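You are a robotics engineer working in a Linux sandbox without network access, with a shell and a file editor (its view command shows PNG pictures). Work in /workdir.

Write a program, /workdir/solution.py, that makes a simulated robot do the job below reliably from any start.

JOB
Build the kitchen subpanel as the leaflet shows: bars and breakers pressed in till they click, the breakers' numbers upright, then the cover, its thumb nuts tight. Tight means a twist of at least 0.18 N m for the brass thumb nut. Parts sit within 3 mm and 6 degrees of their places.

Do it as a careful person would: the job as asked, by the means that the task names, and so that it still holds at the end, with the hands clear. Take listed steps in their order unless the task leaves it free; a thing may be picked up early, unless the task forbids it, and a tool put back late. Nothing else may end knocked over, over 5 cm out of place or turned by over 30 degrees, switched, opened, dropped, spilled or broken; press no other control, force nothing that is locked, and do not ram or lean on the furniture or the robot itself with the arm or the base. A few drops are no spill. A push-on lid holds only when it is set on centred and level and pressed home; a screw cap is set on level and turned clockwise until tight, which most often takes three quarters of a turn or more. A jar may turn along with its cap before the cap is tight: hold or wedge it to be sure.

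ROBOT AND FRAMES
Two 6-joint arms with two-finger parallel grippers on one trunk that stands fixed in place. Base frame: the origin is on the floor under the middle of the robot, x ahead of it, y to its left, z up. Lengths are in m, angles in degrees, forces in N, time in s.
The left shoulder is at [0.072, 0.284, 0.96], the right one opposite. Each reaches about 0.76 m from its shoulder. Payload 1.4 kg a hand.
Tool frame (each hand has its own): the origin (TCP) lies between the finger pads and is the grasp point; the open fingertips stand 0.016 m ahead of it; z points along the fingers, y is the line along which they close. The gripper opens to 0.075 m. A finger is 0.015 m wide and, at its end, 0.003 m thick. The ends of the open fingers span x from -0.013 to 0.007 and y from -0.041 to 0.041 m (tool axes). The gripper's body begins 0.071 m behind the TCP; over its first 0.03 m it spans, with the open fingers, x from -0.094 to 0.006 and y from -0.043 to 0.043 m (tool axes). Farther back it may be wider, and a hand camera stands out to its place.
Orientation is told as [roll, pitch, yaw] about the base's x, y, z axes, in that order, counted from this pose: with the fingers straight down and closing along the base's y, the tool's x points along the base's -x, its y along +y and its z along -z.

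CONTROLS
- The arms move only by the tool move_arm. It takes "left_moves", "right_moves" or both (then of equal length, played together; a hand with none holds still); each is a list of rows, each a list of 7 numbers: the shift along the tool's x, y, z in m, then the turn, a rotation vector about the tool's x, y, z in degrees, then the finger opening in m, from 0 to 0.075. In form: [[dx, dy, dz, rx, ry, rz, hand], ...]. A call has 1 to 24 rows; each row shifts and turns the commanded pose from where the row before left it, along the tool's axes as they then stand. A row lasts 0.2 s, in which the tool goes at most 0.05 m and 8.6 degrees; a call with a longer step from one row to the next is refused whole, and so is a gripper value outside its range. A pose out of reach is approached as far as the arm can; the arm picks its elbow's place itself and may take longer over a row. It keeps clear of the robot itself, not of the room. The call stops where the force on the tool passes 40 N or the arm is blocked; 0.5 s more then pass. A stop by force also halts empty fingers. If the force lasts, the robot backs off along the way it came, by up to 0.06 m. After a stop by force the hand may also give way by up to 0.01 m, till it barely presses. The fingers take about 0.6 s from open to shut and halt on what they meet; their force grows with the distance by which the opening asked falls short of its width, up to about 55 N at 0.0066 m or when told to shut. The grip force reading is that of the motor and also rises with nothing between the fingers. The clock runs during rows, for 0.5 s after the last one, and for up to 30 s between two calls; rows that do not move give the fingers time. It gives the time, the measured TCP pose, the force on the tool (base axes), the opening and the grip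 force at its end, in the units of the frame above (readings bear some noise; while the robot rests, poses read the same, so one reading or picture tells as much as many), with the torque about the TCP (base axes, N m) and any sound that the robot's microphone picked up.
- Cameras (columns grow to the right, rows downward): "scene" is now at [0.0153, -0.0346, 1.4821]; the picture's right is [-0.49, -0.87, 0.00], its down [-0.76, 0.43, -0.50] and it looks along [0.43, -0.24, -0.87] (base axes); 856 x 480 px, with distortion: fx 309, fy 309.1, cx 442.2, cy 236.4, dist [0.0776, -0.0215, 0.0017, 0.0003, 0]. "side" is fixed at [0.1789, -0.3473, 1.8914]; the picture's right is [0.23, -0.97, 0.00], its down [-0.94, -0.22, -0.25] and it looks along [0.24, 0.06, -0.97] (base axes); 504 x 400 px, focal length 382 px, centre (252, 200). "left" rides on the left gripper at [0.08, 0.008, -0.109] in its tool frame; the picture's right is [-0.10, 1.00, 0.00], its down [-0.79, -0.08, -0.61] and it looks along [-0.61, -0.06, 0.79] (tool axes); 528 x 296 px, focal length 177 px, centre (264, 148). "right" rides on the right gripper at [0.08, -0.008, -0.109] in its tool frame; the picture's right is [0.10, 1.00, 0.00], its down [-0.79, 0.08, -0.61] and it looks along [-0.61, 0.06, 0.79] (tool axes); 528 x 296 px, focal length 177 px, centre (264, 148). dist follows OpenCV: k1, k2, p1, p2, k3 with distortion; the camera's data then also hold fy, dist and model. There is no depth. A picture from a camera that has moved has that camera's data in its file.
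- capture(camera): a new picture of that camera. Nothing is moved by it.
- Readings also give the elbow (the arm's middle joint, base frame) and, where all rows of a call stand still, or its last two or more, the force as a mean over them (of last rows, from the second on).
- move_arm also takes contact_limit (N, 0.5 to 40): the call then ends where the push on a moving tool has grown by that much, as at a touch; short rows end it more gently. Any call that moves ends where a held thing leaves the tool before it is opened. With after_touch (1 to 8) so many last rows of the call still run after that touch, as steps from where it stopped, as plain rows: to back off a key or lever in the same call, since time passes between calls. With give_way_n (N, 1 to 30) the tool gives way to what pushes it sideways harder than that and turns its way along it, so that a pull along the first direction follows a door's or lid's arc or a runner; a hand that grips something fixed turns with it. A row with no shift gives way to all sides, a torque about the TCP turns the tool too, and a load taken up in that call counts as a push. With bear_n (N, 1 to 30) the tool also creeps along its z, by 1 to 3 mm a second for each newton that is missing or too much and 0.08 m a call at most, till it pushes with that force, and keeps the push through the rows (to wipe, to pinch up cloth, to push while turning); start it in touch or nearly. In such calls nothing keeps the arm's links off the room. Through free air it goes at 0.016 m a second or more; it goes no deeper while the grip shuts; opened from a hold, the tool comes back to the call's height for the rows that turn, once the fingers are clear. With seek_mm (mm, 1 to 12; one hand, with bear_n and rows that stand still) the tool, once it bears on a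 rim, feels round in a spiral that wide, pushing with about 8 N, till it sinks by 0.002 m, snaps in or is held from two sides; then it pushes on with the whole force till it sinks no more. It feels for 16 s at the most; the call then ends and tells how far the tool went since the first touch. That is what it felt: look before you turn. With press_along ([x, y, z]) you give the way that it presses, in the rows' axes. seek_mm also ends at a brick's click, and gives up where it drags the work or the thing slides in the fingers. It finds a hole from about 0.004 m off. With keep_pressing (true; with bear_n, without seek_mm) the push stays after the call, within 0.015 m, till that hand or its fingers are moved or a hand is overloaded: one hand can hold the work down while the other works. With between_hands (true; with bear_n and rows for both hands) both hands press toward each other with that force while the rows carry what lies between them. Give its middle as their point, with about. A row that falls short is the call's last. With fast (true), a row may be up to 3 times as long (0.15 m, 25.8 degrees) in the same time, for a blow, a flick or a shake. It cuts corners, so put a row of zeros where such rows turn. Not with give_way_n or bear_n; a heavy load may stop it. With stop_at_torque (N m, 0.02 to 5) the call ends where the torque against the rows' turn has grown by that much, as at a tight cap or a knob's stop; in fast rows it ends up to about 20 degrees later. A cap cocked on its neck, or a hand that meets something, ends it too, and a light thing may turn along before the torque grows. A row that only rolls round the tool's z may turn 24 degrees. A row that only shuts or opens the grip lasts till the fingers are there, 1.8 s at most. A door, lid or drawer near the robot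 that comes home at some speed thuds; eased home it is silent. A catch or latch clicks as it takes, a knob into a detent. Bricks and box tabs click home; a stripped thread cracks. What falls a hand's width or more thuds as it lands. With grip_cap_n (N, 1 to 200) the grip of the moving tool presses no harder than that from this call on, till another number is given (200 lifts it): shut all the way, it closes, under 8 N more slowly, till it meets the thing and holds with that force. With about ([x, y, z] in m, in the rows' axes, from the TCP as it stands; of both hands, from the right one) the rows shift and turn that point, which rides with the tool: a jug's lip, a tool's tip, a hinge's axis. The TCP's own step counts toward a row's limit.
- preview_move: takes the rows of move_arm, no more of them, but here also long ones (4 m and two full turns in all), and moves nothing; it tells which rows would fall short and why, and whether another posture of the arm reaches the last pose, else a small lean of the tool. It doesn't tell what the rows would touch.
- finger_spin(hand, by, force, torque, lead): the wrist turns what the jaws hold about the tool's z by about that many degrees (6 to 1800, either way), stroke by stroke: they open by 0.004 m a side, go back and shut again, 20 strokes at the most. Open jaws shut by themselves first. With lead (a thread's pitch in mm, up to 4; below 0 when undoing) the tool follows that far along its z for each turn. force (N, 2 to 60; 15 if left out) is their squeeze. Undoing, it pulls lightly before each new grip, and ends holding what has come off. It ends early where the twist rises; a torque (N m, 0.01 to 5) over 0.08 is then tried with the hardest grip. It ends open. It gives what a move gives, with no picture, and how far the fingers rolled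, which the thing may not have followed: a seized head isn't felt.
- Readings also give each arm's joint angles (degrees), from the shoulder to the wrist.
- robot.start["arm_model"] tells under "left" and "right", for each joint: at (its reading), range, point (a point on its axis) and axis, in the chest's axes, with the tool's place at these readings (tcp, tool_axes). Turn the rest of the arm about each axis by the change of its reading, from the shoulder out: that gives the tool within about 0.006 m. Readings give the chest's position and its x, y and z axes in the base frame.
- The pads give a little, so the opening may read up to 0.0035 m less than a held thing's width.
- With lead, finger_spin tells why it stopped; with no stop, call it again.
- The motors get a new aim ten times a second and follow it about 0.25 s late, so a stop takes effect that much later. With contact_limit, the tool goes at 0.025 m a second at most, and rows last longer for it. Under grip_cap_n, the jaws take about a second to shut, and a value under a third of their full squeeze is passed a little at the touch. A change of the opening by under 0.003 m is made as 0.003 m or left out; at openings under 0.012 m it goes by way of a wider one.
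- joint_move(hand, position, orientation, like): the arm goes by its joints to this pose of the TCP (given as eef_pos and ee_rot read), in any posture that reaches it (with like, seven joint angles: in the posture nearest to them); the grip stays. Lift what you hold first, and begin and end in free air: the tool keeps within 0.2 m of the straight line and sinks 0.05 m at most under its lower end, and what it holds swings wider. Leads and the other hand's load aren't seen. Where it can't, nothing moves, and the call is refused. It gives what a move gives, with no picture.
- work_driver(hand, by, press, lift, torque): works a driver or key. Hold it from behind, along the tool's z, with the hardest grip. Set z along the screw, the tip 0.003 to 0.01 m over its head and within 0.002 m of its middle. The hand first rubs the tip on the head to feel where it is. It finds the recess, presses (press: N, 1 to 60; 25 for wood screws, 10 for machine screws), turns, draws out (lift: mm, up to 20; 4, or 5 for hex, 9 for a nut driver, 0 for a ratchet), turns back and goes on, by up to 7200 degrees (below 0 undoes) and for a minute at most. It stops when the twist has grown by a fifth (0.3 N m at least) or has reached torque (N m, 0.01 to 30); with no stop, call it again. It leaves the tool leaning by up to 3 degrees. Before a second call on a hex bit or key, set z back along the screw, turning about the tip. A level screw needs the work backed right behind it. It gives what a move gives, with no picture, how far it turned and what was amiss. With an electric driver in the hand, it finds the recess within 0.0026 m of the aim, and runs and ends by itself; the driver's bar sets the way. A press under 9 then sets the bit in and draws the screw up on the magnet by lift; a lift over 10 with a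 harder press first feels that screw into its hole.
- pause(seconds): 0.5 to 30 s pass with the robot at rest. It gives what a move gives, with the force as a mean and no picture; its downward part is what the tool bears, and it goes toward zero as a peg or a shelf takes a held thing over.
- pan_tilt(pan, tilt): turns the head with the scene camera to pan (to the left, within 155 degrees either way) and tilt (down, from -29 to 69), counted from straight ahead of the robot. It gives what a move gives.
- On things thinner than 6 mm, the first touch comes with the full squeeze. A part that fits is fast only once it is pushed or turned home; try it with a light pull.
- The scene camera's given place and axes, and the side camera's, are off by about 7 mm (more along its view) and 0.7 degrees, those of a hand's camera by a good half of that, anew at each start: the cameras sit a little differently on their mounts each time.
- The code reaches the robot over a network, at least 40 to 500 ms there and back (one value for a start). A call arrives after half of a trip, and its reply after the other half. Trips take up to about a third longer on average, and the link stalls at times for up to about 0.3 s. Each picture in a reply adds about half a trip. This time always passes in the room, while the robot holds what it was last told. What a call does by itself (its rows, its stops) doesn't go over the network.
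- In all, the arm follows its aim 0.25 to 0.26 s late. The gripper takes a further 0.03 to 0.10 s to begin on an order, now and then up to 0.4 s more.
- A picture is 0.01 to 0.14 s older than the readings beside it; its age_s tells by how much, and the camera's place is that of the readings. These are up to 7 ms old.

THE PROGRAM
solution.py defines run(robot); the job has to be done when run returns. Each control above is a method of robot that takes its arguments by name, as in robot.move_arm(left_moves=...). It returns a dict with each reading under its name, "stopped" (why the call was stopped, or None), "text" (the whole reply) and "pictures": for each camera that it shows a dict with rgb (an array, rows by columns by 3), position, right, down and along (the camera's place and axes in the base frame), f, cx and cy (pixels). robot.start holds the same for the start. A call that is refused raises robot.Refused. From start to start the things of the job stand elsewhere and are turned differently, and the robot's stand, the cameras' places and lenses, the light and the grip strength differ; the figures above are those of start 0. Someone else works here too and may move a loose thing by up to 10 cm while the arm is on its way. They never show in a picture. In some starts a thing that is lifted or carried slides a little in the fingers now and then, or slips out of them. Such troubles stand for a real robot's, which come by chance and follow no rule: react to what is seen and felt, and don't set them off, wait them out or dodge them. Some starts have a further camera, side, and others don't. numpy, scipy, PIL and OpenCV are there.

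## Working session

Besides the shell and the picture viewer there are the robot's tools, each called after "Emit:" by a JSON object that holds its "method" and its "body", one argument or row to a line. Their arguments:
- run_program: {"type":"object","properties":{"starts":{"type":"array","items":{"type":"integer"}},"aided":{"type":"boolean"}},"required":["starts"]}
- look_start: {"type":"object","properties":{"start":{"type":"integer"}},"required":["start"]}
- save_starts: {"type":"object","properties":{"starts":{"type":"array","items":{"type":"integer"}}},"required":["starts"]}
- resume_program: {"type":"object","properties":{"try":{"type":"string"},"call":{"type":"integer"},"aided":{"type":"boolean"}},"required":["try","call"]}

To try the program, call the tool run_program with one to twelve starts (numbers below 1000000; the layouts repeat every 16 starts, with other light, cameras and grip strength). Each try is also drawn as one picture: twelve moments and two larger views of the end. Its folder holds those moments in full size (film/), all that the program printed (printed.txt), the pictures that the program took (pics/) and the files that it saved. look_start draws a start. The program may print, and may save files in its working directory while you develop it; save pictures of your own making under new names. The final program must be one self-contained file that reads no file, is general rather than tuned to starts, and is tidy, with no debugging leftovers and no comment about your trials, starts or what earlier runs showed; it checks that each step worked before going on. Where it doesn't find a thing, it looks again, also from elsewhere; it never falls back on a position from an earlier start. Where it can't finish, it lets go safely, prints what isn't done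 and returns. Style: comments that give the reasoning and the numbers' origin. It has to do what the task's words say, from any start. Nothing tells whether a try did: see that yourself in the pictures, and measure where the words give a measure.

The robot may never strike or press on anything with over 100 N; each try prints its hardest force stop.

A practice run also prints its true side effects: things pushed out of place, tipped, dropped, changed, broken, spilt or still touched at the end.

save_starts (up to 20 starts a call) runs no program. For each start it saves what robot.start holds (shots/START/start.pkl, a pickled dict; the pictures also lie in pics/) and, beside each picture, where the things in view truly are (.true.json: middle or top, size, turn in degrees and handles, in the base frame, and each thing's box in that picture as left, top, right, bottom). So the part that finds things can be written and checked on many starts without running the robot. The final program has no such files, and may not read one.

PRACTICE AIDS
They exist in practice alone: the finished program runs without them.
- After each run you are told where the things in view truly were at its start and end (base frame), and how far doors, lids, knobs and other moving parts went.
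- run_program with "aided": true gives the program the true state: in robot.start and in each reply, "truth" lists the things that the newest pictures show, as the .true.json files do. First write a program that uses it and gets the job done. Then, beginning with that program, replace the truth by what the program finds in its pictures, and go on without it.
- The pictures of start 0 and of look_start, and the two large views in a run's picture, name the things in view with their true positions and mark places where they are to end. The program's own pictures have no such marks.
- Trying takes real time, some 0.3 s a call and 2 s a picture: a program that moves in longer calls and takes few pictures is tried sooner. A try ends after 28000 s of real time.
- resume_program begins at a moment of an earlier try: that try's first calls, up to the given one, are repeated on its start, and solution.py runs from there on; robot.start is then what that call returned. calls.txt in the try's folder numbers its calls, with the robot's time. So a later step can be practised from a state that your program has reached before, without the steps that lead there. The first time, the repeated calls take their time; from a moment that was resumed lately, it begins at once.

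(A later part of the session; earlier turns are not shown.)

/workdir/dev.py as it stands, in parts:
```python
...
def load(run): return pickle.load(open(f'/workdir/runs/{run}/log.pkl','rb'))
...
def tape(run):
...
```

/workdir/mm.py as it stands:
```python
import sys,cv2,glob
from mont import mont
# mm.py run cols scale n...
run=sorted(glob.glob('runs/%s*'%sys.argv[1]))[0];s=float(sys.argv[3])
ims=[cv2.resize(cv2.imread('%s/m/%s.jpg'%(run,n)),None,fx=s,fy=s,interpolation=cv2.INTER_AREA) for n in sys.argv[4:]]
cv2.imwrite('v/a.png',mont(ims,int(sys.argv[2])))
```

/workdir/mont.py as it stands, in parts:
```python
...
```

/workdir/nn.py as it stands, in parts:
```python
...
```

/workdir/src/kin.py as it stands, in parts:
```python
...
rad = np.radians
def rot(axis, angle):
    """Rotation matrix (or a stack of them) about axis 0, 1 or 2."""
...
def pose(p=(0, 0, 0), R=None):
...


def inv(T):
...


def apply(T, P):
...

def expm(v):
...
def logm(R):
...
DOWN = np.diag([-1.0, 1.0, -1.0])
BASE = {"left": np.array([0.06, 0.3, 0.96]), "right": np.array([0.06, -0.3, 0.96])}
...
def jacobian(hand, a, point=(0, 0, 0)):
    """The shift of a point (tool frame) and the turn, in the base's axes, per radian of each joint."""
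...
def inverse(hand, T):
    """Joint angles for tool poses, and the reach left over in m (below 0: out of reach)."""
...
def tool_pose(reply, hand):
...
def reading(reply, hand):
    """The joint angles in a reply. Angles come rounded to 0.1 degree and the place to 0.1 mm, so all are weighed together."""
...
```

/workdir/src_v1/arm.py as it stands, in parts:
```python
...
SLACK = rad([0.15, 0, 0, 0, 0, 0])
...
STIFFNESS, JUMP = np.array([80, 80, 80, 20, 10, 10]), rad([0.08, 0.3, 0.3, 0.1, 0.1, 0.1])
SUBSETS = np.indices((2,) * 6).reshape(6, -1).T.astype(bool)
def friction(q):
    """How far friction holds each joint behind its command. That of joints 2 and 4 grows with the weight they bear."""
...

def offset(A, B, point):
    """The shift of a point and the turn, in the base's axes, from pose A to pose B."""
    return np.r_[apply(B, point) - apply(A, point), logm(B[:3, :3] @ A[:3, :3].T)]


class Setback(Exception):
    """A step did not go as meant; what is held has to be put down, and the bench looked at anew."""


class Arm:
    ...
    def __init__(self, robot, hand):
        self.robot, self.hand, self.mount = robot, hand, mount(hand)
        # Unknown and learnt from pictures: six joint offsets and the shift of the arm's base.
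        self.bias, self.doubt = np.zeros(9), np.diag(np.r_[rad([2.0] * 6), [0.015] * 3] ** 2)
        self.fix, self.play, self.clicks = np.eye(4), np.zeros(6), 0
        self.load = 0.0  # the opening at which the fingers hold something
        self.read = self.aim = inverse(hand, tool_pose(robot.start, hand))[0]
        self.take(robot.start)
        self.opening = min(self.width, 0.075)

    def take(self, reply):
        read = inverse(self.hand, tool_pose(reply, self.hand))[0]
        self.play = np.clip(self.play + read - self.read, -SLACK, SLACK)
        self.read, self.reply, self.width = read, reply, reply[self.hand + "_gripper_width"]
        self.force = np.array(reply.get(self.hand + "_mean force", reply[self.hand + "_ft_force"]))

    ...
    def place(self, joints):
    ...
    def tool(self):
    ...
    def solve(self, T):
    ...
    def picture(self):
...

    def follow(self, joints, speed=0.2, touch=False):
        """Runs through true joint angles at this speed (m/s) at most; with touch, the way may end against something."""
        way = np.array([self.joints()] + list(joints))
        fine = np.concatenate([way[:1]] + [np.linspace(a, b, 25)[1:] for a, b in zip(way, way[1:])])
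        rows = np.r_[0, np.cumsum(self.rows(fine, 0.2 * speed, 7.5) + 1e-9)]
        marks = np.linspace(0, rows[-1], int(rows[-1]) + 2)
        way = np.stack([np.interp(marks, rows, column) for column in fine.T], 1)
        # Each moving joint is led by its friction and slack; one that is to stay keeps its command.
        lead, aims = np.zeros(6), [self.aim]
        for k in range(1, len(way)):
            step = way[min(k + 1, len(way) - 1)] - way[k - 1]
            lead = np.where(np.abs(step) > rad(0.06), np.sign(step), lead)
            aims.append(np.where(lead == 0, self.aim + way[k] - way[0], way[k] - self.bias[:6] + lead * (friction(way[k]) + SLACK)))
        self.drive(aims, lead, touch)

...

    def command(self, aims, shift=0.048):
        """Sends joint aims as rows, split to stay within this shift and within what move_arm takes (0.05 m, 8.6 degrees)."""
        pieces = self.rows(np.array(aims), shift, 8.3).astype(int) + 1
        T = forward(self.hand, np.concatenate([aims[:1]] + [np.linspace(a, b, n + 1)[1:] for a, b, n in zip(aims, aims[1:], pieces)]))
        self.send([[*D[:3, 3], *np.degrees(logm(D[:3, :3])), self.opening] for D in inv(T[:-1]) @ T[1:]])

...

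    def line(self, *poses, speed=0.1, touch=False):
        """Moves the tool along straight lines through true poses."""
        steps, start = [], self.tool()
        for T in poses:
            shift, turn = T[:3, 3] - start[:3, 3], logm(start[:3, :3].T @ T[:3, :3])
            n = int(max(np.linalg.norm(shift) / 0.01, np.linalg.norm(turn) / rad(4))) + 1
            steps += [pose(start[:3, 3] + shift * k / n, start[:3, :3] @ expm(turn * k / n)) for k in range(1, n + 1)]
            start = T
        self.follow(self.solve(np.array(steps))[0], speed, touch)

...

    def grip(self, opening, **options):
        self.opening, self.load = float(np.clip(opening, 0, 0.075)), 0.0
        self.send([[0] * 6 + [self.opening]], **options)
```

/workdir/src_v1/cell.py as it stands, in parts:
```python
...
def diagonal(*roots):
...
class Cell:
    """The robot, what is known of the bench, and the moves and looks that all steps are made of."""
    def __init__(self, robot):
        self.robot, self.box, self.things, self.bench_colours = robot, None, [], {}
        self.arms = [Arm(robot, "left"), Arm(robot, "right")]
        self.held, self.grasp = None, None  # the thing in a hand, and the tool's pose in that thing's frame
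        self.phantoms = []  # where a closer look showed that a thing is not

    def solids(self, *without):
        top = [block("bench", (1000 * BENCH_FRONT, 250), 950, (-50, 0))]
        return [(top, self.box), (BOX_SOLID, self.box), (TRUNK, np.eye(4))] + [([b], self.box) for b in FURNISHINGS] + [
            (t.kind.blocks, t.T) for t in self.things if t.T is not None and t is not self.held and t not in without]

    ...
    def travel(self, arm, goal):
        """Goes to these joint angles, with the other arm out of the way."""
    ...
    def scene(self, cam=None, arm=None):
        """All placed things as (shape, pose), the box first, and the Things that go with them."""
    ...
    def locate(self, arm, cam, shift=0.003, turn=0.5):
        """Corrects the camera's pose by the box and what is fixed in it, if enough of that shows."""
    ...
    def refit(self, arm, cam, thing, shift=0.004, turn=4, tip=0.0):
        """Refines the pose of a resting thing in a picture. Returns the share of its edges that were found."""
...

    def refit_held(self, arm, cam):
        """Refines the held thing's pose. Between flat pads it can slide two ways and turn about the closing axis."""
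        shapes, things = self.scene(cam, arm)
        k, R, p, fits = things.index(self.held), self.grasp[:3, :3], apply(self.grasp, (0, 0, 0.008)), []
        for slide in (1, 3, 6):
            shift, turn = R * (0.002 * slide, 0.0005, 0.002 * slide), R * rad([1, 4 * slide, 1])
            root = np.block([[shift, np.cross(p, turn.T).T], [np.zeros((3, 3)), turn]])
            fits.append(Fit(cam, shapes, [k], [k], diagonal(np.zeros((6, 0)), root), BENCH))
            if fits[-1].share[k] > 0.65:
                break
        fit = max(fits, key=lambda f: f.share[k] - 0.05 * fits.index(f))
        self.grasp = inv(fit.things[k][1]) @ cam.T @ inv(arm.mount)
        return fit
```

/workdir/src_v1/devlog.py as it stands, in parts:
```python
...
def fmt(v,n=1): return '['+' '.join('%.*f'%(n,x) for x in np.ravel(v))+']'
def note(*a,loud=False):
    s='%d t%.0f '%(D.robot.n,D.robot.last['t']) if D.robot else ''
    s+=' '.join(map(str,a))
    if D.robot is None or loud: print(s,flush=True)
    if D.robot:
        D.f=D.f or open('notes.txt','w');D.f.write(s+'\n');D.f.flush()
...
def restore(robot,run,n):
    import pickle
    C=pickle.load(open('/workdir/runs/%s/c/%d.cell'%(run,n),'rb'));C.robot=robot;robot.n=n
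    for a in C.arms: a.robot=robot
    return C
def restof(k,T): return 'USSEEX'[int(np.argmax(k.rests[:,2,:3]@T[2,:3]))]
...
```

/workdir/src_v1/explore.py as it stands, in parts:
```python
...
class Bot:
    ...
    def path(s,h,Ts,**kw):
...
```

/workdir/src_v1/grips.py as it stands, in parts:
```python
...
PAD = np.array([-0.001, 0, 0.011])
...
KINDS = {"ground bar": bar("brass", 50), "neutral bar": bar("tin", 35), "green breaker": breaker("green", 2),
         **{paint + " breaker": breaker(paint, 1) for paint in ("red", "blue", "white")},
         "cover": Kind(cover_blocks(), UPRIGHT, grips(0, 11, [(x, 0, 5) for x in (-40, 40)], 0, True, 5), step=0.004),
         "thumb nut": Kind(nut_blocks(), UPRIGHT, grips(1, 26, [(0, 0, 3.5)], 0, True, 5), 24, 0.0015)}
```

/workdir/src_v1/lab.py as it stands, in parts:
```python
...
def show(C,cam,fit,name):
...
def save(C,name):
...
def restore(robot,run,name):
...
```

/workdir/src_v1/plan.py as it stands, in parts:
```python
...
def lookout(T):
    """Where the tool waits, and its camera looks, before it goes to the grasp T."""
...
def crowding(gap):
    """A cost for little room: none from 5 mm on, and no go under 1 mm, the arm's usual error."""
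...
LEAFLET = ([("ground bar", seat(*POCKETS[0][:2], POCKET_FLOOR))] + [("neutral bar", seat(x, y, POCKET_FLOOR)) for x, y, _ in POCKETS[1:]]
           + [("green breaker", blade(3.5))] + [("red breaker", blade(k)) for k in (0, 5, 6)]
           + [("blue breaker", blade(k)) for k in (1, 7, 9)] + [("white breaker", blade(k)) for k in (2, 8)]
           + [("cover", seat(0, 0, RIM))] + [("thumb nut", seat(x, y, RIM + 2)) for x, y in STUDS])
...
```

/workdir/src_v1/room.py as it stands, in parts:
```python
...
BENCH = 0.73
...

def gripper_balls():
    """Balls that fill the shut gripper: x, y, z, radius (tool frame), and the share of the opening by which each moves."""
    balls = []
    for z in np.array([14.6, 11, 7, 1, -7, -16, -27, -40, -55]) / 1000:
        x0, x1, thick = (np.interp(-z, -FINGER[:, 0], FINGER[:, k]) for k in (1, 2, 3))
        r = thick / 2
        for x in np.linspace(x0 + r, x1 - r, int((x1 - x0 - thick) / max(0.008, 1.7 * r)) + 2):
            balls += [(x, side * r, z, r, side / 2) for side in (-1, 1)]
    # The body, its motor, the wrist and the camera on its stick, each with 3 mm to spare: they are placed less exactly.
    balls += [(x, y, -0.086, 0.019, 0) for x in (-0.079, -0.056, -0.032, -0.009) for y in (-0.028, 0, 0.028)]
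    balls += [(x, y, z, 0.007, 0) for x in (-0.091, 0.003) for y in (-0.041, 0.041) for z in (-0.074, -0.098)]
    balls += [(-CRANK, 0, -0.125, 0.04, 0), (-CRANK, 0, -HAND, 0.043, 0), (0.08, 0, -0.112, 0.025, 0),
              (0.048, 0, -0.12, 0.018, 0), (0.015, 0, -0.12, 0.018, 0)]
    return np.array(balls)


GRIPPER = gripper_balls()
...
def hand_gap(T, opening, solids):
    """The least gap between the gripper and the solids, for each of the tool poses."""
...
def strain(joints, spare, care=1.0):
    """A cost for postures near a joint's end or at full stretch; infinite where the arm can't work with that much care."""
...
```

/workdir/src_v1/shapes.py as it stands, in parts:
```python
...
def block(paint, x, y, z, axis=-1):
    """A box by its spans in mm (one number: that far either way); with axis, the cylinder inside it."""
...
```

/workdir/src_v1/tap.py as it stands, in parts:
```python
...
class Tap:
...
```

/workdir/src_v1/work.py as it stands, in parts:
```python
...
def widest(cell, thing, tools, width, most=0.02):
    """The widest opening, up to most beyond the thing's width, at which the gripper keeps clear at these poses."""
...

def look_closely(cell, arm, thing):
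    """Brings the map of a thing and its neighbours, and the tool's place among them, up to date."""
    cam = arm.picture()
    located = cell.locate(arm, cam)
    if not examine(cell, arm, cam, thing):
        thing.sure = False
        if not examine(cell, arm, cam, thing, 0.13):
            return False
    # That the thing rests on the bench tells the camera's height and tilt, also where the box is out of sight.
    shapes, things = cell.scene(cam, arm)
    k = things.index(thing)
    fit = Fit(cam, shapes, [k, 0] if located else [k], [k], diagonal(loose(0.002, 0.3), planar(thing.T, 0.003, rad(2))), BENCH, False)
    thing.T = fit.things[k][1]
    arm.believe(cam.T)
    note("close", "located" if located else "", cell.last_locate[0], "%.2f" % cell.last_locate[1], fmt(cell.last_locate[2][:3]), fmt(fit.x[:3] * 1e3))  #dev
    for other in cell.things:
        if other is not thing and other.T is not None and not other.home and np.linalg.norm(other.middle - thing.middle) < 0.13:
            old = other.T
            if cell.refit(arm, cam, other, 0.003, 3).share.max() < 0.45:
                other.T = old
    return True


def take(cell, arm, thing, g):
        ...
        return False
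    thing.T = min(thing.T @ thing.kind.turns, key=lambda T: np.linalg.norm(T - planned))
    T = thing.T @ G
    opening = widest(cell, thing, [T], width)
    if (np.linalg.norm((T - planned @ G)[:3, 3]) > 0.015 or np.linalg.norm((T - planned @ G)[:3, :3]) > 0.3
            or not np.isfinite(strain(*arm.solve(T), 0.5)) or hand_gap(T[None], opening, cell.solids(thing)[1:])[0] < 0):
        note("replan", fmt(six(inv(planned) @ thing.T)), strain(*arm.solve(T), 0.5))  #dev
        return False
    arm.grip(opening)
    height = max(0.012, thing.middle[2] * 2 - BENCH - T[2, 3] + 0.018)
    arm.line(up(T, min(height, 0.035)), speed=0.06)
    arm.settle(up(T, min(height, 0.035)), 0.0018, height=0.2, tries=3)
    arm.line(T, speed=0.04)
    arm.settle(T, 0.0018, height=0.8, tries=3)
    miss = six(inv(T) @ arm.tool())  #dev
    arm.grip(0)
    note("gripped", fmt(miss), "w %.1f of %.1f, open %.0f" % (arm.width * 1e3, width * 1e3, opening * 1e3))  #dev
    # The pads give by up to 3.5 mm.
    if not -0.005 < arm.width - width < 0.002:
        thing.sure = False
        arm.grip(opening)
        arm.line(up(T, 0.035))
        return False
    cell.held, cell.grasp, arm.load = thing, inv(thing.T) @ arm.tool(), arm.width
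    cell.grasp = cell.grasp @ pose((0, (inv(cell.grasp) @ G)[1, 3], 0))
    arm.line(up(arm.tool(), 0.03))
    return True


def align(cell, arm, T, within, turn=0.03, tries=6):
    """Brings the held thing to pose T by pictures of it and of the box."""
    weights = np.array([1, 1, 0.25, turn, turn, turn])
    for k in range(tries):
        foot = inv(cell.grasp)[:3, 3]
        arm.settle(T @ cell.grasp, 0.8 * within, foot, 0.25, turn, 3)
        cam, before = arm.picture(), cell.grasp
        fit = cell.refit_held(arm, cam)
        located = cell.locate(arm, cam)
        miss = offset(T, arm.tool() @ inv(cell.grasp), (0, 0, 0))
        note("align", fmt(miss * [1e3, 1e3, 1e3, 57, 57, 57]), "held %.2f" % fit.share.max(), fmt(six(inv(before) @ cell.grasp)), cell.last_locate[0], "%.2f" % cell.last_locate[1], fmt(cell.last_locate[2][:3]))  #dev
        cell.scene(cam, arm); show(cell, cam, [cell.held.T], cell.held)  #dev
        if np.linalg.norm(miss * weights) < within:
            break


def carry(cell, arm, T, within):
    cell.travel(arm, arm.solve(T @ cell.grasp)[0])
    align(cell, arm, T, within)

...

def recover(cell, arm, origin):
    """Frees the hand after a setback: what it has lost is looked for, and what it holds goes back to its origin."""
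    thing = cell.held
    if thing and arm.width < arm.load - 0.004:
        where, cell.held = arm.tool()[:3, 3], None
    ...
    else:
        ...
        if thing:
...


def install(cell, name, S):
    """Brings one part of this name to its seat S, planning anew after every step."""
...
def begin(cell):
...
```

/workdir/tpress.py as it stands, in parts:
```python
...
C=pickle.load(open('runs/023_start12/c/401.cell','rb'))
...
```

```bash
cd /workdir && python - <<'E'
p='src/arm.py';s=open(p).read()
a=s.index('def offset(');b=s.index('class Setback')
s=s[:a]+s[b:]
s=s.replace('''        self.load = 0.0  # the opening at which the fingers hold something
        self.read = self.aim = inverse(hand, tool_pose(robot.start, hand))[0]
''','''        self.load = 0.0  # the opening at which the fingers hold something
        self.wound = np.zeros(6)  # what the command has been moved on by without the tool following
        self.read = self.aim = reading(robot.start, hand)
''')
s=s.replace("read = inverse(self.hand, tool_pose(reply, self.hand))[0]","read = reading(reply, self.hand)")
a=s.index('    def follow(');b=s.index('    def command(')
s=s[:a]+'''    def follow(self, joints, speed=0.2, touch=False, bend=0.0):
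        """Runs through true joint angles at this speed (m/s) at most; with touch, the way may end against something."""
        way = np.array([self.joints()] + list(joints))
        fine = np.concatenate([way[:1]] + [np.linspace(a, b, 25)[1:] for a, b in zip(way, way[1:])])
        rows = np.r_[0, np.cumsum(self.rows(fine, 0.2 * speed, 7.5) + 1e-9)]
        marks = np.linspace(0, rows[-1], int(rows[-1]) + 2)
        way = np.stack([np.interp(marks, rows, column) for column in fine.T], 1)
        # Each moving joint is led by its friction and slack; one that is to stay keeps its command, if that is in bounds.
        lead, aims, band = np.zeros(6), [self.aim], friction(self.read)
        for k in range(1, len(way)):
            step = way[min(k + 1, len(way) - 1)] - way[k - 1]
            lead = np.where(np.abs(step) > rad(0.06), np.sign(step), lead)
            stay = self.read + np.clip(self.aim - self.read, -band, band) + way[k] - way[0]
            aims.append(bend + np.where(lead == 0, stay, way[k] - self.bias[:6] + lead * (friction(way[k]) + SLACK)))
        self.drive(aims, lead, touch)
        self.wound = np.zeros(6)

    def drive(self, aims, lead, touch=False):
        """Runs the aims, and then works out where the command stands: it drifts by about 0.3 mm per root of mm moved."""
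        before = self.read
        self.command(aims)
        band, moved = friction(self.read), self.read - before
        # In free air each joint is inside its friction band, and one that has moved as it was led is near the edge.
        lag = np.clip(aims[-1] - self.read, -band, band)
        lag += 0.6 * (moved * lead > rad(0.12)) * (lead * band - lag)
        self.aim = aims[-1] if touch else self.read + lag
        self.wound = self.wound + aims[-1] - self.aim

'''+s[b:]
a=s.index('    def line(');b=s.index('    def grip(')
s=s[:a]+'''    def line(self, *poses, speed=0.1, touch=False, bend=0.0):
        """Moves the tool along straight lines through true poses."""
        steps, start = [], self.tool()
        for T in poses:
            shift, turn = T[:3, 3] - start[:3, 3], logm(start[:3, :3].T @ T[:3, :3])
            n = int(max(np.linalg.norm(shift) / 0.01, np.linalg.norm(turn) / rad(4))) + 1
            steps += [pose(start[:3, 3] + shift * k / n, start[:3, :3] @ expm(turn * k / n)) for k in range(1, n + 1)]
            start = T
        self.follow(self.solve(np.array(steps))[0], speed, touch, bend)

    def nudge(self, J, want):
        """One short move by want, to which the joints add J per radian. Returns what it was expected to bring.

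        Turning a joint round takes its command through the friction band, and that way adds drift. So of all subsets
        of the joints the one with the least expected miss moves."""
        band, shifts, best = friction(self.read), jacobian(self.hand, self.read)[:3], (np.inf,)
        for subset in SUBSETS[1:]:
            A = J * subset
            step = np.linalg.solve(A.T @ A + 1e-4 * np.eye(6), A.T @ want)
            lead = np.sign(step) * subset
            extra = subset * (lead * (band + SLACK) - self.play - self.aim + self.read)
            cost = ((J @ step - want) ** 2).sum() + 2e-4 * min(np.linalg.norm(shifts @ (step + extra)), 0.02)
            cost += ((0.2 * J * extra) ** 2 + (A * JUMP) ** 2).sum()
            if cost < best[0]:
                best = cost, step, extra, lead
        self.drive(np.linspace(self.aim, self.aim + best[1] + best[2], 3), best[3])
        return J @ best[1]

    def settle(self, T, within, about, height=0.25, turn=0.04, tries=4):
        """Short moves till a point of the tool is where it would be at T. Returns the miss that is left.

        Joint 2 has by far the most friction, so a miss along its arc counts only by the factor height, a turn by turn."""
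        J, weights = jacobian(self.hand, self.joints(), about), np.diag([1, 1, height, turn, turn, turn])
        weights[:2, 2] = -J[:2, 1] / J[2, 1]
        if tries and np.linalg.norm(weights @ offset(self.tool(), T, about)) > 0.008:
            self.line(T)
        miss = weights @ offset(self.tool(), T, about)
        for _ in range(tries):
            if np.linalg.norm(miss) < within:
                break
            before, expected = miss, self.nudge(weights @ J, miss)
            miss = weights @ offset(self.tool(), T, about)
            if (before - miss) @ expected > 0.35 * expected @ expected:
                self.wound = np.zeros(6)
            elif (np.abs(self.wound) > 2 * friction(self.read) + rad(0.3)).any():
                # More than friction holds the arm back: it touches something.
                self.aim = self.aim + self.wound
                self.relax()
                break
        return np.linalg.norm(miss)

    def over(self, T, height, about):
        """The pose from which joint 2 alone lowers a point of the tool by this height to where it is at T."""
        joints = self.solve(T)[0]
        joints[1] += height / jacobian(self.hand, joints, about)[2, 1]
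        return self.place(joints)

    def bend(self, force, about):
        """How far the command has to lie beyond the joints for a point of the tool to bear with this force."""
        return np.asarray(force, float) @ jacobian(self.hand, self.joints(), about)[:3] / STIFFNESS

    def lower(self, T, about):
        """Sinks by joint 2 alone, with about 1 N to spare, till a point of the tool is as low as at T. Returns the readings due."""
        joints, aim = self.read.copy(), self.aim.copy()
        joints[1] += offset(self.tool(), T, about)[2] / jacobian(self.hand, self.joints(), about)[2, 1]
        aim[1] = joints[1] + friction(joints)[1] + self.bend((0, 0, -1), about)[1]
        self.command([self.aim, aim, aim], 0.005)
        self.aim = aim
        return joints

    def push(self, force, about, joints, speed=0.05):
        """Sets the command off from these joint readings so that the soft joints bear on a point of the tool with a force."""
        bend = self.bend(force, about)
        aim = joints + bend + np.clip(bend, -friction(joints), friction(joints))
        self.command([self.aim, aim, aim, aim], 0.2 * speed)
        self.aim = aim

    def relax(self):
        """Takes the command back to where the tool is, so that it doesn't spring when it comes free."""
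        band = friction(self.read) / 2
        self.drive([self.aim, self.read + np.clip(self.aim - self.read, -band, band)], np.zeros(6), True)
        self.wound = np.zeros(6)

'''+s[b:]
open(p,'w').write(s)

p='src/room.py';s=open(p).read()
a=s.index('def gripper_balls');b=s.index('    # The body, its motor')
s=s[:a]+'''def gripper_balls():
    """Balls that fill the shut gripper: x, y, z, radius (tool frame), and the share of the opening by which each moves."""
    balls = []
    for z in np.array([14.6, 11, 7, 1, -7, -16, -27, -40, -53]) / 1000:
        x1, thick = (np.interp(-z, -FINGER[:, 0], FINGER[:, k]) for k in (2, 3))
        # What a finger touches things with is its convex hull, whose back edge runs straight from tip to root.
        x0, r = np.interp(-z, (-0.016, 0.052), (-0.006, -0.092)), thick / 2
        for side in (-1, 1):
            xs = np.linspace(x0 + 1.4 * r, x1 - r, int((x1 - x0 - thick) / max(0.009, 1.7 * r)) + 2)
            balls += [(x, side * r, z, r, side / 2) for x in xs]
            balls += [(x0 + 0.004, side * y, z, 0.0025, side / 2) for y in (0.0025, thick - 0.0025) if r > 0.004]
'''+s[b:]
open(p,'w').write(s)

p='src/cell.py';s=open(p).read()
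a=s.index('    def refit_held')
s=s[:a]+'''    def refit_held(self, arm, cam):
        """Refines the held thing's pose, from where it was gripped. Between flat pads it can slide two ways and turn."""
        self.grasp, fits = self.anchor, []
        shapes, things = self.scene(cam, arm)
        k, R, p = things.index(self.held), self.grasp[:3, :3], apply(self.grasp, PAD)
        # Blur makes a thing look nearer or farther, so a picture hardly counts along the line of sight.
        ray = inv(self.held.T) @ cam.T[:, 3] - np.r_[self.held.kind.middle, 1]
        flatten = np.eye(3) - 0.65 * np.outer(ray[:3], ray[:3]) / (ray @ ray)
        for slide, doubt in ((0.0015, 3), (0.005, 10), (0.012, 24)):
            shift, turn = (flatten if not fits else np.eye(3)) @ R * (slide, 0.0004, slide), R * rad([0.7, doubt, 0.7])
            root = np.block([[shift, np.cross(p, turn.T).T], [np.zeros((3, 3)), turn]])
            fits.append(Fit(cam, shapes, [k], [k], diagonal(np.zeros((6, 0)), root), BENCH))
            if fits[-1].share[k] > 0.7:
                break
        fit = max(fits, key=lambda f: f.share[k] - 0.12 * (f is not fits[0]))
        self.grasp = inv(fit.things[k][1]) @ cam.T @ inv(arm.mount)
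        if fit is not fits[0]:
            self.anchor = self.grasp
        return fit
'''
s=s.replace('''        self.held, self.grasp = None, None  # the thing in a hand, and the tool's pose in that thing's frame
''','''        # The thing in a hand, and the tool's pose in that thing's frame: as last seen, and as it was gripped.
        self.held = self.grasp = self.anchor = None
''')
s=s.replace('''    def solids(self, *without):''','''    foot = property(lambda self: inv(self.grasp)[:3, 3])
    clicks = property(lambda self: sum(arm.clicks for arm in self.arms))

    def solids(self, *without):''')
open(p,'w').write(s)
p='src/devlog.py';s=open(p).read()
s=s.replace("    for a in C.arms: a.robot=robot\n    return C","    for a in C.arms: a.robot=robot;a.wound=np.zeros(6)\n    return C")
s=s.replace("def note(","def mmd(v): return fmt(np.asarray(v)*[1e3,1e3,1e3,57.3,57.3,57.3])\ndef note(")
open(p,'w').write(s)
E
cd src && python -c "
from grips import *
print(len(GRIPPER),{k:(len(v.tools),v.final.sum()) for k,v in KINDS.items()})
import sys;sys.path.insert(0,'../src_v1')
"; cd ../src_v1 && python -c "
from grips import *
print(len(GRIPPER),{k:(len(v.tools),v.final.sum()) for k,v in KINDS.items()})"
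```

```text
123 {'ground bar': (548, np.int64(78)), 'neutral bar': (622, np.int64(78)), 'green breaker': (358, np.int64(26)), 'red breaker': (192, np.int64(26)), 'blue breaker': (192, np.int64(26)), 'white breaker': (192, np.int64(26)), 'cover': (72, np.int64(72)), 'thumb nut': (36, np.int64(36))}
97 {'ground bar': (550, np.int64(78)), 'neutral bar': (624, np.int64(78)), 'green breaker': (374, np.int64(26)), 'red breaker': (200, np.int64(26)), 'blue breaker': (200, np.int64(26)), 'white breaker': (200, np.int64(26)), 'cover': (76, np.int64(76)), 'thumb nut': (38, np.int64(38))}
```

```bash
cd /workdir && python - <<'E'
p='src/arm.py';s=open(p).read()
s=s.replace('''        bend = self.bend(force, about)
        aim = joints + bend + np.clip(bend, -friction(joints), friction(joints))
''','''        aim = joints + self.bend(force, about) + friction(joints) * np.eye(6)[1]
''')
open(p,'w').write(s)
p='src/work.py';s=open(p).read()
a=s.index('    arm.grip(opening)\n    height = max');b=s.index('def recover')
s=s[:a]+'''    arm.grip(opening)
    hover = approach(cell, thing, T, width, opening)
    arm.line(hover, speed=0.06)
    arm.settle(hover, 0.0018, PAD, tries=3)
    arm.line(T, speed=0.04)
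    miss = arm.settle(T, 0.0018, PAD, 0.8)
    if miss < 0.005:
        arm.grip(0)
    note("gripped", fmt(six(inv(T) @ arm.tool())), "w %.1f of %.1f, open %.0f" % (arm.width * 1e3, width * 1e3, opening * 1e3), fmt((hover - T)[:3, 3] * 1e3, 0))  #dev
    # The pads give by up to 3.5 mm.
    if not -0.005 < arm.width - width < 0.002:
        thing.sure = False
        arm.grip(opening)
        arm.line(hover, lookout(T))
        return False
    # The pads have turned and pushed the thing's faces into line with their own.
    off = inv(T) @ arm.tool()
    cell.held, arm.load = thing, arm.width
    cell.grasp = cell.anchor = G @ pose(off[:3, 3] * (1, 0, 1), rot(1, logm(off[:3, :3])[1]))
    arm.line(up(arm.tool(), 0.03))
    return True


def watch(cell, arm, T):
    """Looks at the held thing and the box. Returns the thing's shift and turn from pose T."""
    cam = arm.picture()
    fit = cell.refit_held(arm, cam)
    cell.locate(arm, cam)
    miss = offset(T, arm.tool() @ inv(cell.grasp))
    note("watch", mmd(miss), "held %.2f" % fit.share.max(), fmt(six(inv(cell.anchor) @ cell.grasp)), "slid" * (cell.anchor is cell.grasp), cell.last_locate[0], "%.2f" % cell.last_locate[1], fmt(cell.last_locate[2][:3]))  #dev
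    cell.scene(cam, arm); show(cell, cam, [cell.held.T], cell.held)  #dev
    return miss


def align(cell, arm, T, height, within, turn=0.03, tries=5):
    """Brings the held thing to where it will sink by this height to pose T, by pictures of it and of the box."""
    for k in range(tries + 1):
        hover = arm.over(T @ cell.grasp, height, cell.foot)
        if k and arm.settle(hover, within, cell.foot, turn=turn, tries=0) < within:
            return True
        if k < tries:
            arm.settle(hover, 0.7 * within, cell.foot, turn=turn)
            watch(cell, arm, hover @ inv(cell.grasp))
    return False


def carry(cell, arm, T, height):
    """Takes the held thing to about this height over pose T."""
    cell.travel(arm, arm.solve(arm.over(T @ cell.grasp, height, cell.foot))[0])
    watch(cell, arm, T)


def touch_down(cell, arm, T, force):
    """Lowers the held thing to pose T and lets it bear with a force. Returns its shift and turn from T."""
    joints = arm.lower(T @ cell.grasp, cell.foot)
    pre = offset(T, arm.tool() @ inv(cell.grasp))  #dev
    arm.push((0, 0, -force), cell.foot, joints)
    mid = offset(T, arm.tool() @ inv(cell.grasp))  #dev
    arm.relax()
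    note("down", mmd(pre), mmd(mid), mmd(offset(T, arm.tool() @ inv(cell.grasp))))  #dev
    return offset(T, arm.tool() @ inv(cell.grasp))


def let_go(cell, arm, T):
    """Opens the fingers on the held thing, which comes to rest at T, and draws the hand away."""
    thing, tool, width = cell.held, arm.tool(), arm.width + 0.001
    opening = widest(cell, thing, [tool], width, 0.014)
    arm.grip(opening)
    cell.held, thing.T = None, T
    arm.line(approach(cell, thing, tool, width, opening), lookout(tool), speed=0.06)


def put_down(cell, arm, T):
    """Sets the held thing on the bench at pose T."""
    carry(cell, arm, T, 0.03)
    hover = arm.over(T @ cell.grasp, 0.012, cell.foot)
    arm.settle(hover, 0.003, cell.foot, turn=0.06)
    let_go(cell, arm, pose(touch_down(cell, arm, T, 2.0)[:3] * (1, 1, 0)) @ T)


def fingertip(cell, point):
    """The arm, the pose of its shut gripper and the point of that which press on a point with the least bend in the joints."""
    yaws, leans = np.meshgrid(rad(np.arange(-30, 31, 5)), rad(np.arange(-60, 31, 2)))
    options = []
    for arm in cell.arms:
        # The hand leans about its closing axis, so that both fingers bear.
        R = rot(2, np.arctan2(*(point - BASE[arm.hand])[1::-1]) + yaws.ravel()) @ rot(1, leans.ravel()) @ DOWN
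        low = FINGERS[((R @ FINGERS[:, :3].T)[:, 2] - FINGERS[:, 3]).argmin(1)]
        tips = low[:, :3] * (1, 0, 1) - low[:, 3:4] * R[:, 2]
        tools = pose(point - (R @ tips[..., None])[..., 0], R)
        joints, spare = arm.solve(tools)
        cost = 0.5 * strain(joints, spare) + 400 * np.abs(jacobian(arm.hand, joints, tips)[:, 2] / STIFFNESS).sum(1)
        gaps = hand_gap(up(tools, 0.004), 0.0, cell.solids())
        options += zip(cost + crowding(gaps + 0.001), [arm] * len(R), tools, tips)
    note("fingertip cost %.1f" % min(o[0] for o in options))  #dev
    return min(options, key=lambda option: option[0])[1:]


def press(cell, thing, S, spot):
    """Presses a part into its seat S with the shut fingertips on a spot of it, till it clicks."""
    arm, T, tip = fingertip(cell, apply(S, spot))
    arm.grip(0)
    cell.travel(arm, arm.solve(arm.over(T, 0.025, tip))[0])
    cam = arm.picture()
    cell.locate(arm, cam)
    thing.T = S
    fit = cell.refit(arm, cam, thing, 0.002, 2, 3)
    note("seated", fmt(six(inv(S) @ thing.T)), "%.2f" % fit.share.max(), arm.hand, "lean %.0f" % np.degrees(np.arccos(-T[2, 2])))  #dev
    show(cell, cam, [thing.T], thing)  #dev
    T = pose(apply(thing.T, spot) - apply(S, spot)) @ T
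    arm.settle(arm.over(T, 0.008, tip), 0.0012, tip, turn=0.01)
    clicks, joints = cell.clicks, arm.lower(T, tip)
    try:
        # Only a straight push counts. Beyond 26 N the arm lags so far behind its command that it stops as blocked.
        for force in (3, 7, 11, 14, 17, 20, 23, 26):
            arm.push((0, 0, -force), tip, joints)
            slid = offset(T, arm.tool(), tip)[:3]
            note("press", force, fmt(slid * 1e3), fmt(arm.force), arm.reply.get("heard"), fmt(np.degrees(arm.aim - arm.read)))  #dev
            if cell.clicks > clicks or np.linalg.norm(slid[:2]) > 0.008:
                break
        arm.relax()
    except Setback:
        note("blocked")  #dev
    arm.line(up(arm.tool(), 0.025))
    return cell.clicks > clicks


def fit_bar(cell, arm, thing, S, goal):
    carry(cell, arm, goal, 0.025)
    for _ in range(4):
        align(cell, arm, goal, 0.012, 0.0014)
        touch_down(cell, arm, goal, 4.0)
        # The pocket's funnel takes each end of the bar from 3.2 mm off.
        miss = watch(cell, arm, goal)
        if max(abs(miss[0]) + abs(miss[5]) * thing.kind.size[1] / 2, abs(miss[1])) < 0.0028:
            break
        arm.line(arm.over(goal @ cell.grasp, 0.014, cell.foot))
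    let_go(cell, arm, S)
    return any(press(cell, thing, S, (0, 0, 0.023)) for _ in range(2))


def fit_breaker(cell, arm, thing, S, goal):
    """A breaker's neighbours leave it 0.8 mm. So it goes in rolled: low edge first, then sliding down one of them."""
    half, top = thing.kind.size[1] / 2, 0.0603
    sides = [np.sign(y) for y in ((inv(S) @ t.T)[1, 3] for t in cell.things if t.home and "breaker" in t.name) if abs(y) < half + 0.03]
    side, solids = sides[0] if sides else 0, cell.solids()
    free = next(h for h in np.arange(0, 0.02, 0.001) if hand_gap(up(S, h)[None] @ cell.grasp, arm.width + 0.008, solids)[0] > 0.001)
    edge = pose((0, side * half, 0))

    def rolled(depth, roll, gap=0.0):
        """The pose with the low edge so deep under the neighbour's top, and the face so far from that one's edge."""
        return S @ pose((0, side * (0.0008 - gap - depth * np.tan(rad(roll))), top - depth)) @ edge @ pose((0, 0, 0), rot(0, -side * rad(roll))) @ inv(edge)

    if sides:
        low, toward = apply(inv(cell.grasp), edge[:3, 3]), side * S[:3, 1]
        carry(cell, arm, rolled(0.004, 7, 0.003), 0.03)
        for _ in range(4):
            align(cell, arm, rolled(0.004, 7, 0.003), 0.017, 0.0013, 0.04)
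            arm.lower(rolled(0.004, 7, 0.003) @ cell.grasp, low)
            note("edge down", fmt(six(inv(rolled(0.004, 7, 0.003)) @ arm.tool() @ inv(cell.grasp))))  #dev
            arm.line(rolled(0.006, 7) @ cell.grasp, speed=0.01, touch=True, bend=arm.bend(2 * toward - (0, 0, 0.5), low))
            note("edge across", fmt(six(inv(rolled(0.006, 7)) @ arm.tool() @ inv(cell.grasp))))  #dev
            arm.line(*[rolled(*step) @ cell.grasp for step in ((0.009, 2.5), (0.02, 2), (0.028, 1))], speed=0.02, touch=True,
                     bend=arm.bend(toward - (0, 0, 1), low))
            miss = offset(rolled(0.028, 1), arm.tool() @ inv(cell.grasp))
            note("between", mmd(miss))  #dev
            if miss[2] < 0.007:
                break
            arm.line(arm.over(rolled(0.004, 7, 0.003) @ cell.grasp, 0.02, low), speed=0.05)
    else:
        carry(cell, arm, S, 0.04)
        align(cell, arm, S, 0.022, 0.0014)
    if sides:
        arm.line(arm.over(up(S, free) @ cell.grasp, 0.005, cell.foot), speed=0.03)
        watch(cell, arm, up(S, free))
        align(cell, arm, up(S, free), 0.005, 0.002, 0.01, 2)
    touch_down(cell, arm, up(S, free), 2.0)
    watch(cell, arm, up(S, free))  #dev
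    let_go(cell, arm, S)
    return any(press(cell, thing, S, (0.003, 0, top)) for _ in range(2))


'''+s[b:]
s=s.replace('''def look_closely(''','''def approach(cell, thing, T, width, opening):
    """The pose just clear of a thing from which the gripper has the most room on its way to the grasp T."""
    ways = np.array([mix * np.array([0, 0, 1]) - (1 - mix) * T[:3, 2] for mix in (1, 0.67, 0.33, 0)])
    ways = pose(ways[:, None] / np.linalg.norm(ways, axis=1)[:, None, None] * np.arange(0.004, 0.041, 0.004)[:, None]) @ T
    way = max(ways, key=lambda tools: np.minimum(hand_gap(tools, opening, cell.solids()[1:]), 0.008).sum())
    clear = hand_gap(way, max(width - 0.008, 0), [(thing.kind.blocks, thing.T)]) > 0.006
    return way[max(clear.argmax(), 2) if clear.any() else -1]


def look_closely(''')
open(p,'w').write(s)
p='src/kin.py';s=open(p).read()
open(p,'w').write(s)
E
cat > sol_main.py <<'E'
import sys,os,pickle,traceback
os.environ['OPENBLAS_NUM_THREADS']='1'
sys.path[:0]=['/workdir/src','/workdir']
from work import *
from tap import Tap
import json
def run(robot):
    cv2.setNumThreads(1)
    cfg=json.load(open('/workdir/cfg.json'))
    D.robot=robot=Tap(robot)
    if robot.start['t']>0: C=restore(robot,*cfg['resume'])
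    else:
        C=Cell(robot);begin(C)
        note('missing',[t.name for t in C.things if t.T is None])
    try:
        for k,(name,S) in enumerate(LEAFLET[:cfg['until']]):
            if any(t.home and np.linalg.norm((t.T-C.box@S)[:3,3])<.005 for t in C.things): continue
            if not install(C,name,C.box@S):
                note(k,name,'FAILED',loud=True)
                if cfg.get('stop',1): break
    except Exception: note(traceback.format_exc()[-600:],loud=True)
    save(C,'end')
E
cp sol_main.py solution.py; echo '{"resume":["023_start12",39],"until":12}' > cfg.json; ls runs/023_start12/c | sort -n | head -3
```

```text
39.cell
60.cell
132.cell
```

Emit:
{"method": "resume_program", "body": {
  "try": "023_start12",
  "call": 39
}}

```text
start 12: the program ran to its end; ended at 178 s after 57 calls; force stops 0; side effects: none; picture: runs/025_start12/film.png
truly, at the start (base frame, m): grey subpanel cover middle [0.493, 0.314, 0.74], turned 1.0 degrees; red breaker middle [0.501, -0.294, 0.742], turned -111.0 degrees; blue breaker middle [0.383, -0.263, 0.764], turned -91.0 degrees; white breaker middle [0.489, -0.21, 0.742], turned -164.0 degrees; wide green breaker middle [0.685, -0.214, 0.755], turned 123.0 degrees; red breaker middle [0.38, -0.22, 0.764], turned -92.0 degrees; red breaker middle [0.311, -0.377, 0.742], turned -176.0 degrees; blue breaker middle [0.486, -0.414, 0.742], turned 26.0 degrees; white breaker middle [0.632, -0.44, 0.742], turned -54.0 degrees; blue breaker middle [0.384, -0.339, 0.742], turned -24.0 degrees; short neutral bar middle [0.391, 0.161, 0.737], turned 167.0 degrees; short neutral bar middle [0.412, -0.004, 0.742], turned -108.0 degrees; long brass ground bar middle [0.345, -0.021, 0.737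], turned 64.0 degrees; brass thumb nut middle [0.364, 0.065, 0.738], turned -123.0 degrees; brass thumb nut middle [0.335, -0.168, 0.738], turned 171.0 degrees; brass thumb nut middle [0.318, 0.141, 0.738], turned 97.0 degrees
truly, at the end (base frame, m): grey subpanel cover middle [0.493, 0.314, 0.74], turned 1.0 degrees; red breaker middle [0.501, -0.294, 0.742], turned -111.0 degrees; blue breaker middle [0.383, -0.263, 0.764], turned -91.0 degrees; white breaker middle [0.489, -0.21, 0.742], turned -164.0 degrees; wide green breaker middle [0.685, -0.214, 0.755], turned 123.0 degrees; red breaker middle [0.38, -0.22, 0.764], turned -92.0 degrees; red breaker middle [0.311, -0.377, 0.742], turned -176.0 degrees; blue breaker middle [0.486, -0.414, 0.742], turned 26.0 degrees; white breaker middle [0.632, -0.44, 0.742], turned -54.0 degrees; blue breaker middle [0.384, -0.339, 0.742], turned -24.0 degrees; short neutral bar middle [0.391, 0.161, 0.737], turned 167.0 degrees; short neutral bar middle [0.412, -0.004, 0.742], turned -108.0 degrees; long brass ground bar middle [0.618, 0.031, 0.77], turned 90.0 degrees; brass thumb nut middle [0.364, 0.065, 0.738], turned -123.0 degrees; brass thumb nut middle [0.335, -0.168, 0.738], turned 171.0 degrees; brass thumb nut middle [0.318, 0.141, 0.738], turned 97.0 degrees
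96 t178 0 ground bar FAILED
```

```bash
cd /workdir && python nn.py 025 0 100 'saved|examine|close'
```

```text
39 plan ground bar 7.9 S[348 -26]-rz50/40-E-rx60/36-U
46 gripped [0.8 0.7 0.4 -0.3 0.0 0.1] w 23.2 of 23.0, open 43 [0 0 20]
50 watch [15.1 -6.0 19.8 -5.6 -2.3 0.3] held 0.86 [0.0 0.0 0.0 0.0 0.0 0.0] slid 0 0.00 [0.0 0.0 0.0]
54 down [0.7 -0.8 -0.6 -0.4 -0.5 0.3] [0.5 -0.7 -0.8 -0.4 -0.4 0.4] [0.2 -0.6 -0.3 -0.2 -0.6 0.2]
56 plan ground bar 5.5 E[362 -529]-rx60/36-U
63 gripped [2.4 0.4 0.0 -0.0 0.2 0.1] w 13.6 of 14.0, open 34 [0 0 40]
66 watch [-0.8 0.1 10.1 -0.0 -0.5 0.2] held 0.78 [-0.4 -0.1 -0.3 0.1 -1.3 -0.2]  1255 0.61 [-2.0 0.2 -0.6]
68 watch [0.2 0.5 -1.1 0.3 -0.5 0.1] held 0.77 [-0.4 0.0 -0.4 0.0 -1.5 -0.0]  1243 0.61 [-0.4 0.1 0.1]
71 down [0.5 1.3 -3.1 0.6 -0.5 -0.1] [-0.2 1.6 -4.5 0.5 -0.1 0.1] [1.3 2.7 -0.6 0.6 -0.4 0.4]
72 watch [1.7 1.9 0.3 0.9 -0.5 0.4] held 0.81 [-0.3 -0.0 -0.3 0.0 -1.7 -0.0]  1190 0.61 [0.3 0.9 -0.6]
74 fingertip cost 7.4
78 seated [1.7 -0.8 2.1 4.4 -4.2 -0.2] 0.40 left lean 38
83 press 7 [8.4 -3.0 -5.9] [-3.6 2.1 6.6] None [-0.1 2.7 2.3 5.2 -0.6 0.1]
85 fingertip cost 8.2
88 seated [1.4 -0.3 2.0 4.7 -4.2 -0.4] 0.40 left lean 38
94 press 11 [7.9 -1.0 -9.6] [0.8 -0.4 9.0] None [-0.0 4.4 2.3 8.3 -0.5 0.1]
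96 0 ground bar FAILED
```

```bash
cd /workdir && python mm.py 025 2 0.62 68 72 78 88; grep press runs/025*/notes.txt
```

```text
82 t161 press 3 [4.6 -2.3 0.5] [-1.3 0.3 4.5] None [-0.0 1.9 1.1 2.1 -0.2 0.0]
83 t163 press 7 [8.4 -3.0 -5.9] [-3.6 2.1 6.6] None [-0.1 2.7 2.3 5.2 -0.6 0.1]
92 t173 press 3 [3.4 -0.1 -0.4] [0.9 -0.3 3.8] None [0.0 1.9 0.9 2.1 -0.2 0.2]
93 t174 press 7 [6.4 -1.1 -6.0] [-1.5 1.1 5.3] None [0.0 3.0 1.6 5.6 -0.4 0.1]
94 t176 press 11 [7.9 -1.0 -9.6] [0.8 -0.4 9.0] None [-0.0 4.4 2.3 8.3 -0.5 0.1]
```

View /workdir/v/a.png

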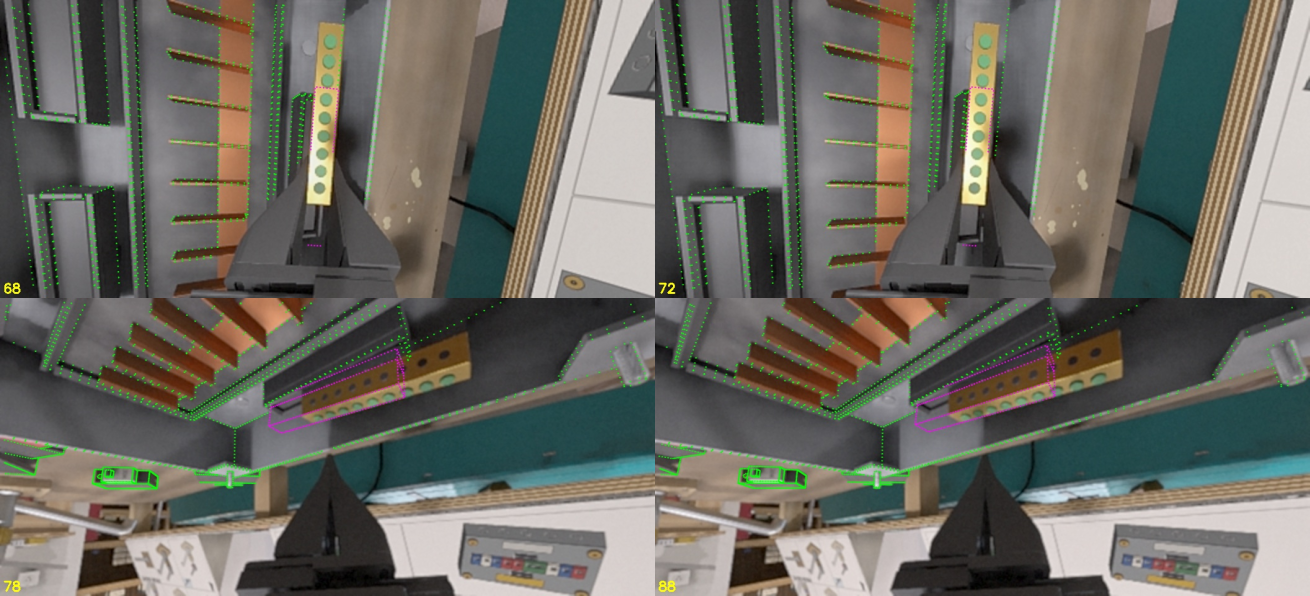

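```bash
cd /workdir && ls runs/025*/m; python mm.py 025 2 0.62 42 50 59 66; python tr.py 025 59 66; grep -E "examine|close" runs/025*/notes.txt
```

```text
42.jpg
50.jpg
59.jpg
66.jpg
68.jpg
72.jpg
78.jpg
88.jpg
60 r 1 dcmd [0.00 0.00 0.00 0.00 0.00 0.00] dq [0.04 0.07 0.03 -0.11 -0.13 -0.02] lag [0.45 0.24 0.34 0.17 -0.66 0.78] dp [-0.1 -0.1 -0.2] q 
61 r 3 dcmd [2.13 4.78 -7.60 2.88 -1.90 -1.15] dq [2.26 4.48 -6.57 1.50 -1.94 -0.73] lag [0.31 0.55 -0.70 1.55 -0.62 0.37] dp [28.6 -12.7 0.6] q 
62 r 6 dcmd [-0.88 13.30 0.14 -13.82 0.94 0.23] dq [-0.52 13.79 0.16 -13.31 0.36 0.10] lag [-0.05 0.06 -0.71 1.04 -0.04 0.51] dp [-2.6 -0.9 -42.7] q 
63 r 1 dcmd [0.00 0.00 0.00 0.00 0.00 0.00] dq [0.08 0.08 -0.04 -0.06 -0.17 -0.04] lag [-0.13 -0.02 -0.67 1.09 0.12 0.55] dp [0.2 -0.1 -0.2] q 
64 r 2 dcmd [0.19 -10.70 -0.08 10.65 -0.20 -0.07] dq [-0.08 -9.82 0.04 9.89 0.08 -0.05] lag [0.14 -0.91 -0.79 1.86 -0.16 0.53] dp [-0.2 -0.1 28.5] q 
65 r 20 dcmd [58.93 52.07 -101.51 79.80 13.87 -115.02] dq [59.14 49.95 -101.78 82.86 12.22 -114.25] lag [-0.07 1.21 -0.52 -1.21 1.49 -0.24] dp [252.4 515.4 -17.8] q [19 69 -36 -60 21 -110]
42 t98 examine ground bar [0.99 0.99 0.99 -0.25] [3016] [0.56 0.58 0.57 0.31] 1 [0 -1 -2 1 -0 0]
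42 t98 close located 359 0.52 [0.3 0.1 0.3] [-0.0 0.2 -0.2]
59 t124 examine ground bar [1.21] [1772] [0.74] 0 [1 0 -3 0 0 0]
59 t124 close  0 0.00 [0.0 0.0 0.0] [-0.0 0.1 -0.8]
```

View /workdir/v/a.png

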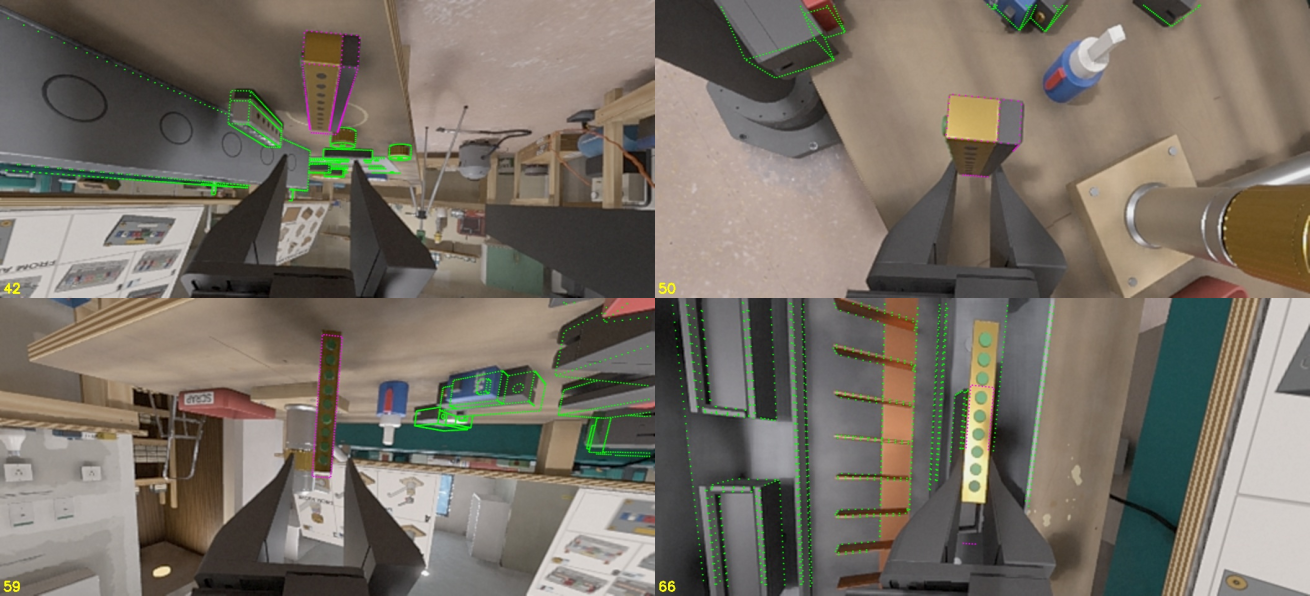

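```bash
cd /workdir && python mm.py 023_start12 2 0.62 63 75 81 113; cat > t3.py <<'E'
import sys;sys.path[:0]=['/workdir/src','/workdir']
import dev
for e in dev.tape('025'):
    if e['call']=='move_arm' and 59<=e['n']<=68: r=e['r'];print(e['n'],r['t'],r['right_eef_pos'],r['right_ee_rot'],r['right_gripper_width'],r['right_gripper_force'],r.get('heard'))
E
python t3.py
```

```text
60 125.3 [0.3314, -0.5058, 0.8241] [1.9, -59.3, -31.3] 0.0342 0.2 None
61 126.5 [0.36, -0.5185, 0.8247] [1.0, -59.7, -30.3] 0.0342 0.0 None
62 128.2 [0.3574, -0.5194, 0.782] [1.4, -59.1, -30.8] 0.0342 0.1 None
63 129.2 [0.3576, -0.5195, 0.7818] [1.3, -59.1, -30.8] 0.0136 55.0 None
64 130.2 [0.3574, -0.5196, 0.8103] [1.5, -59.0, -31.0] 0.0138 55.2 None
65 135.0 [0.6098, -0.0042, 0.7925] [21.6, 27.4, -79.8] 0.0136 54.4 None
67 136.3 [0.6141, -0.0027, 0.7932] [22.7, 27.7, -79.6] 0.0136 55.1 None
```

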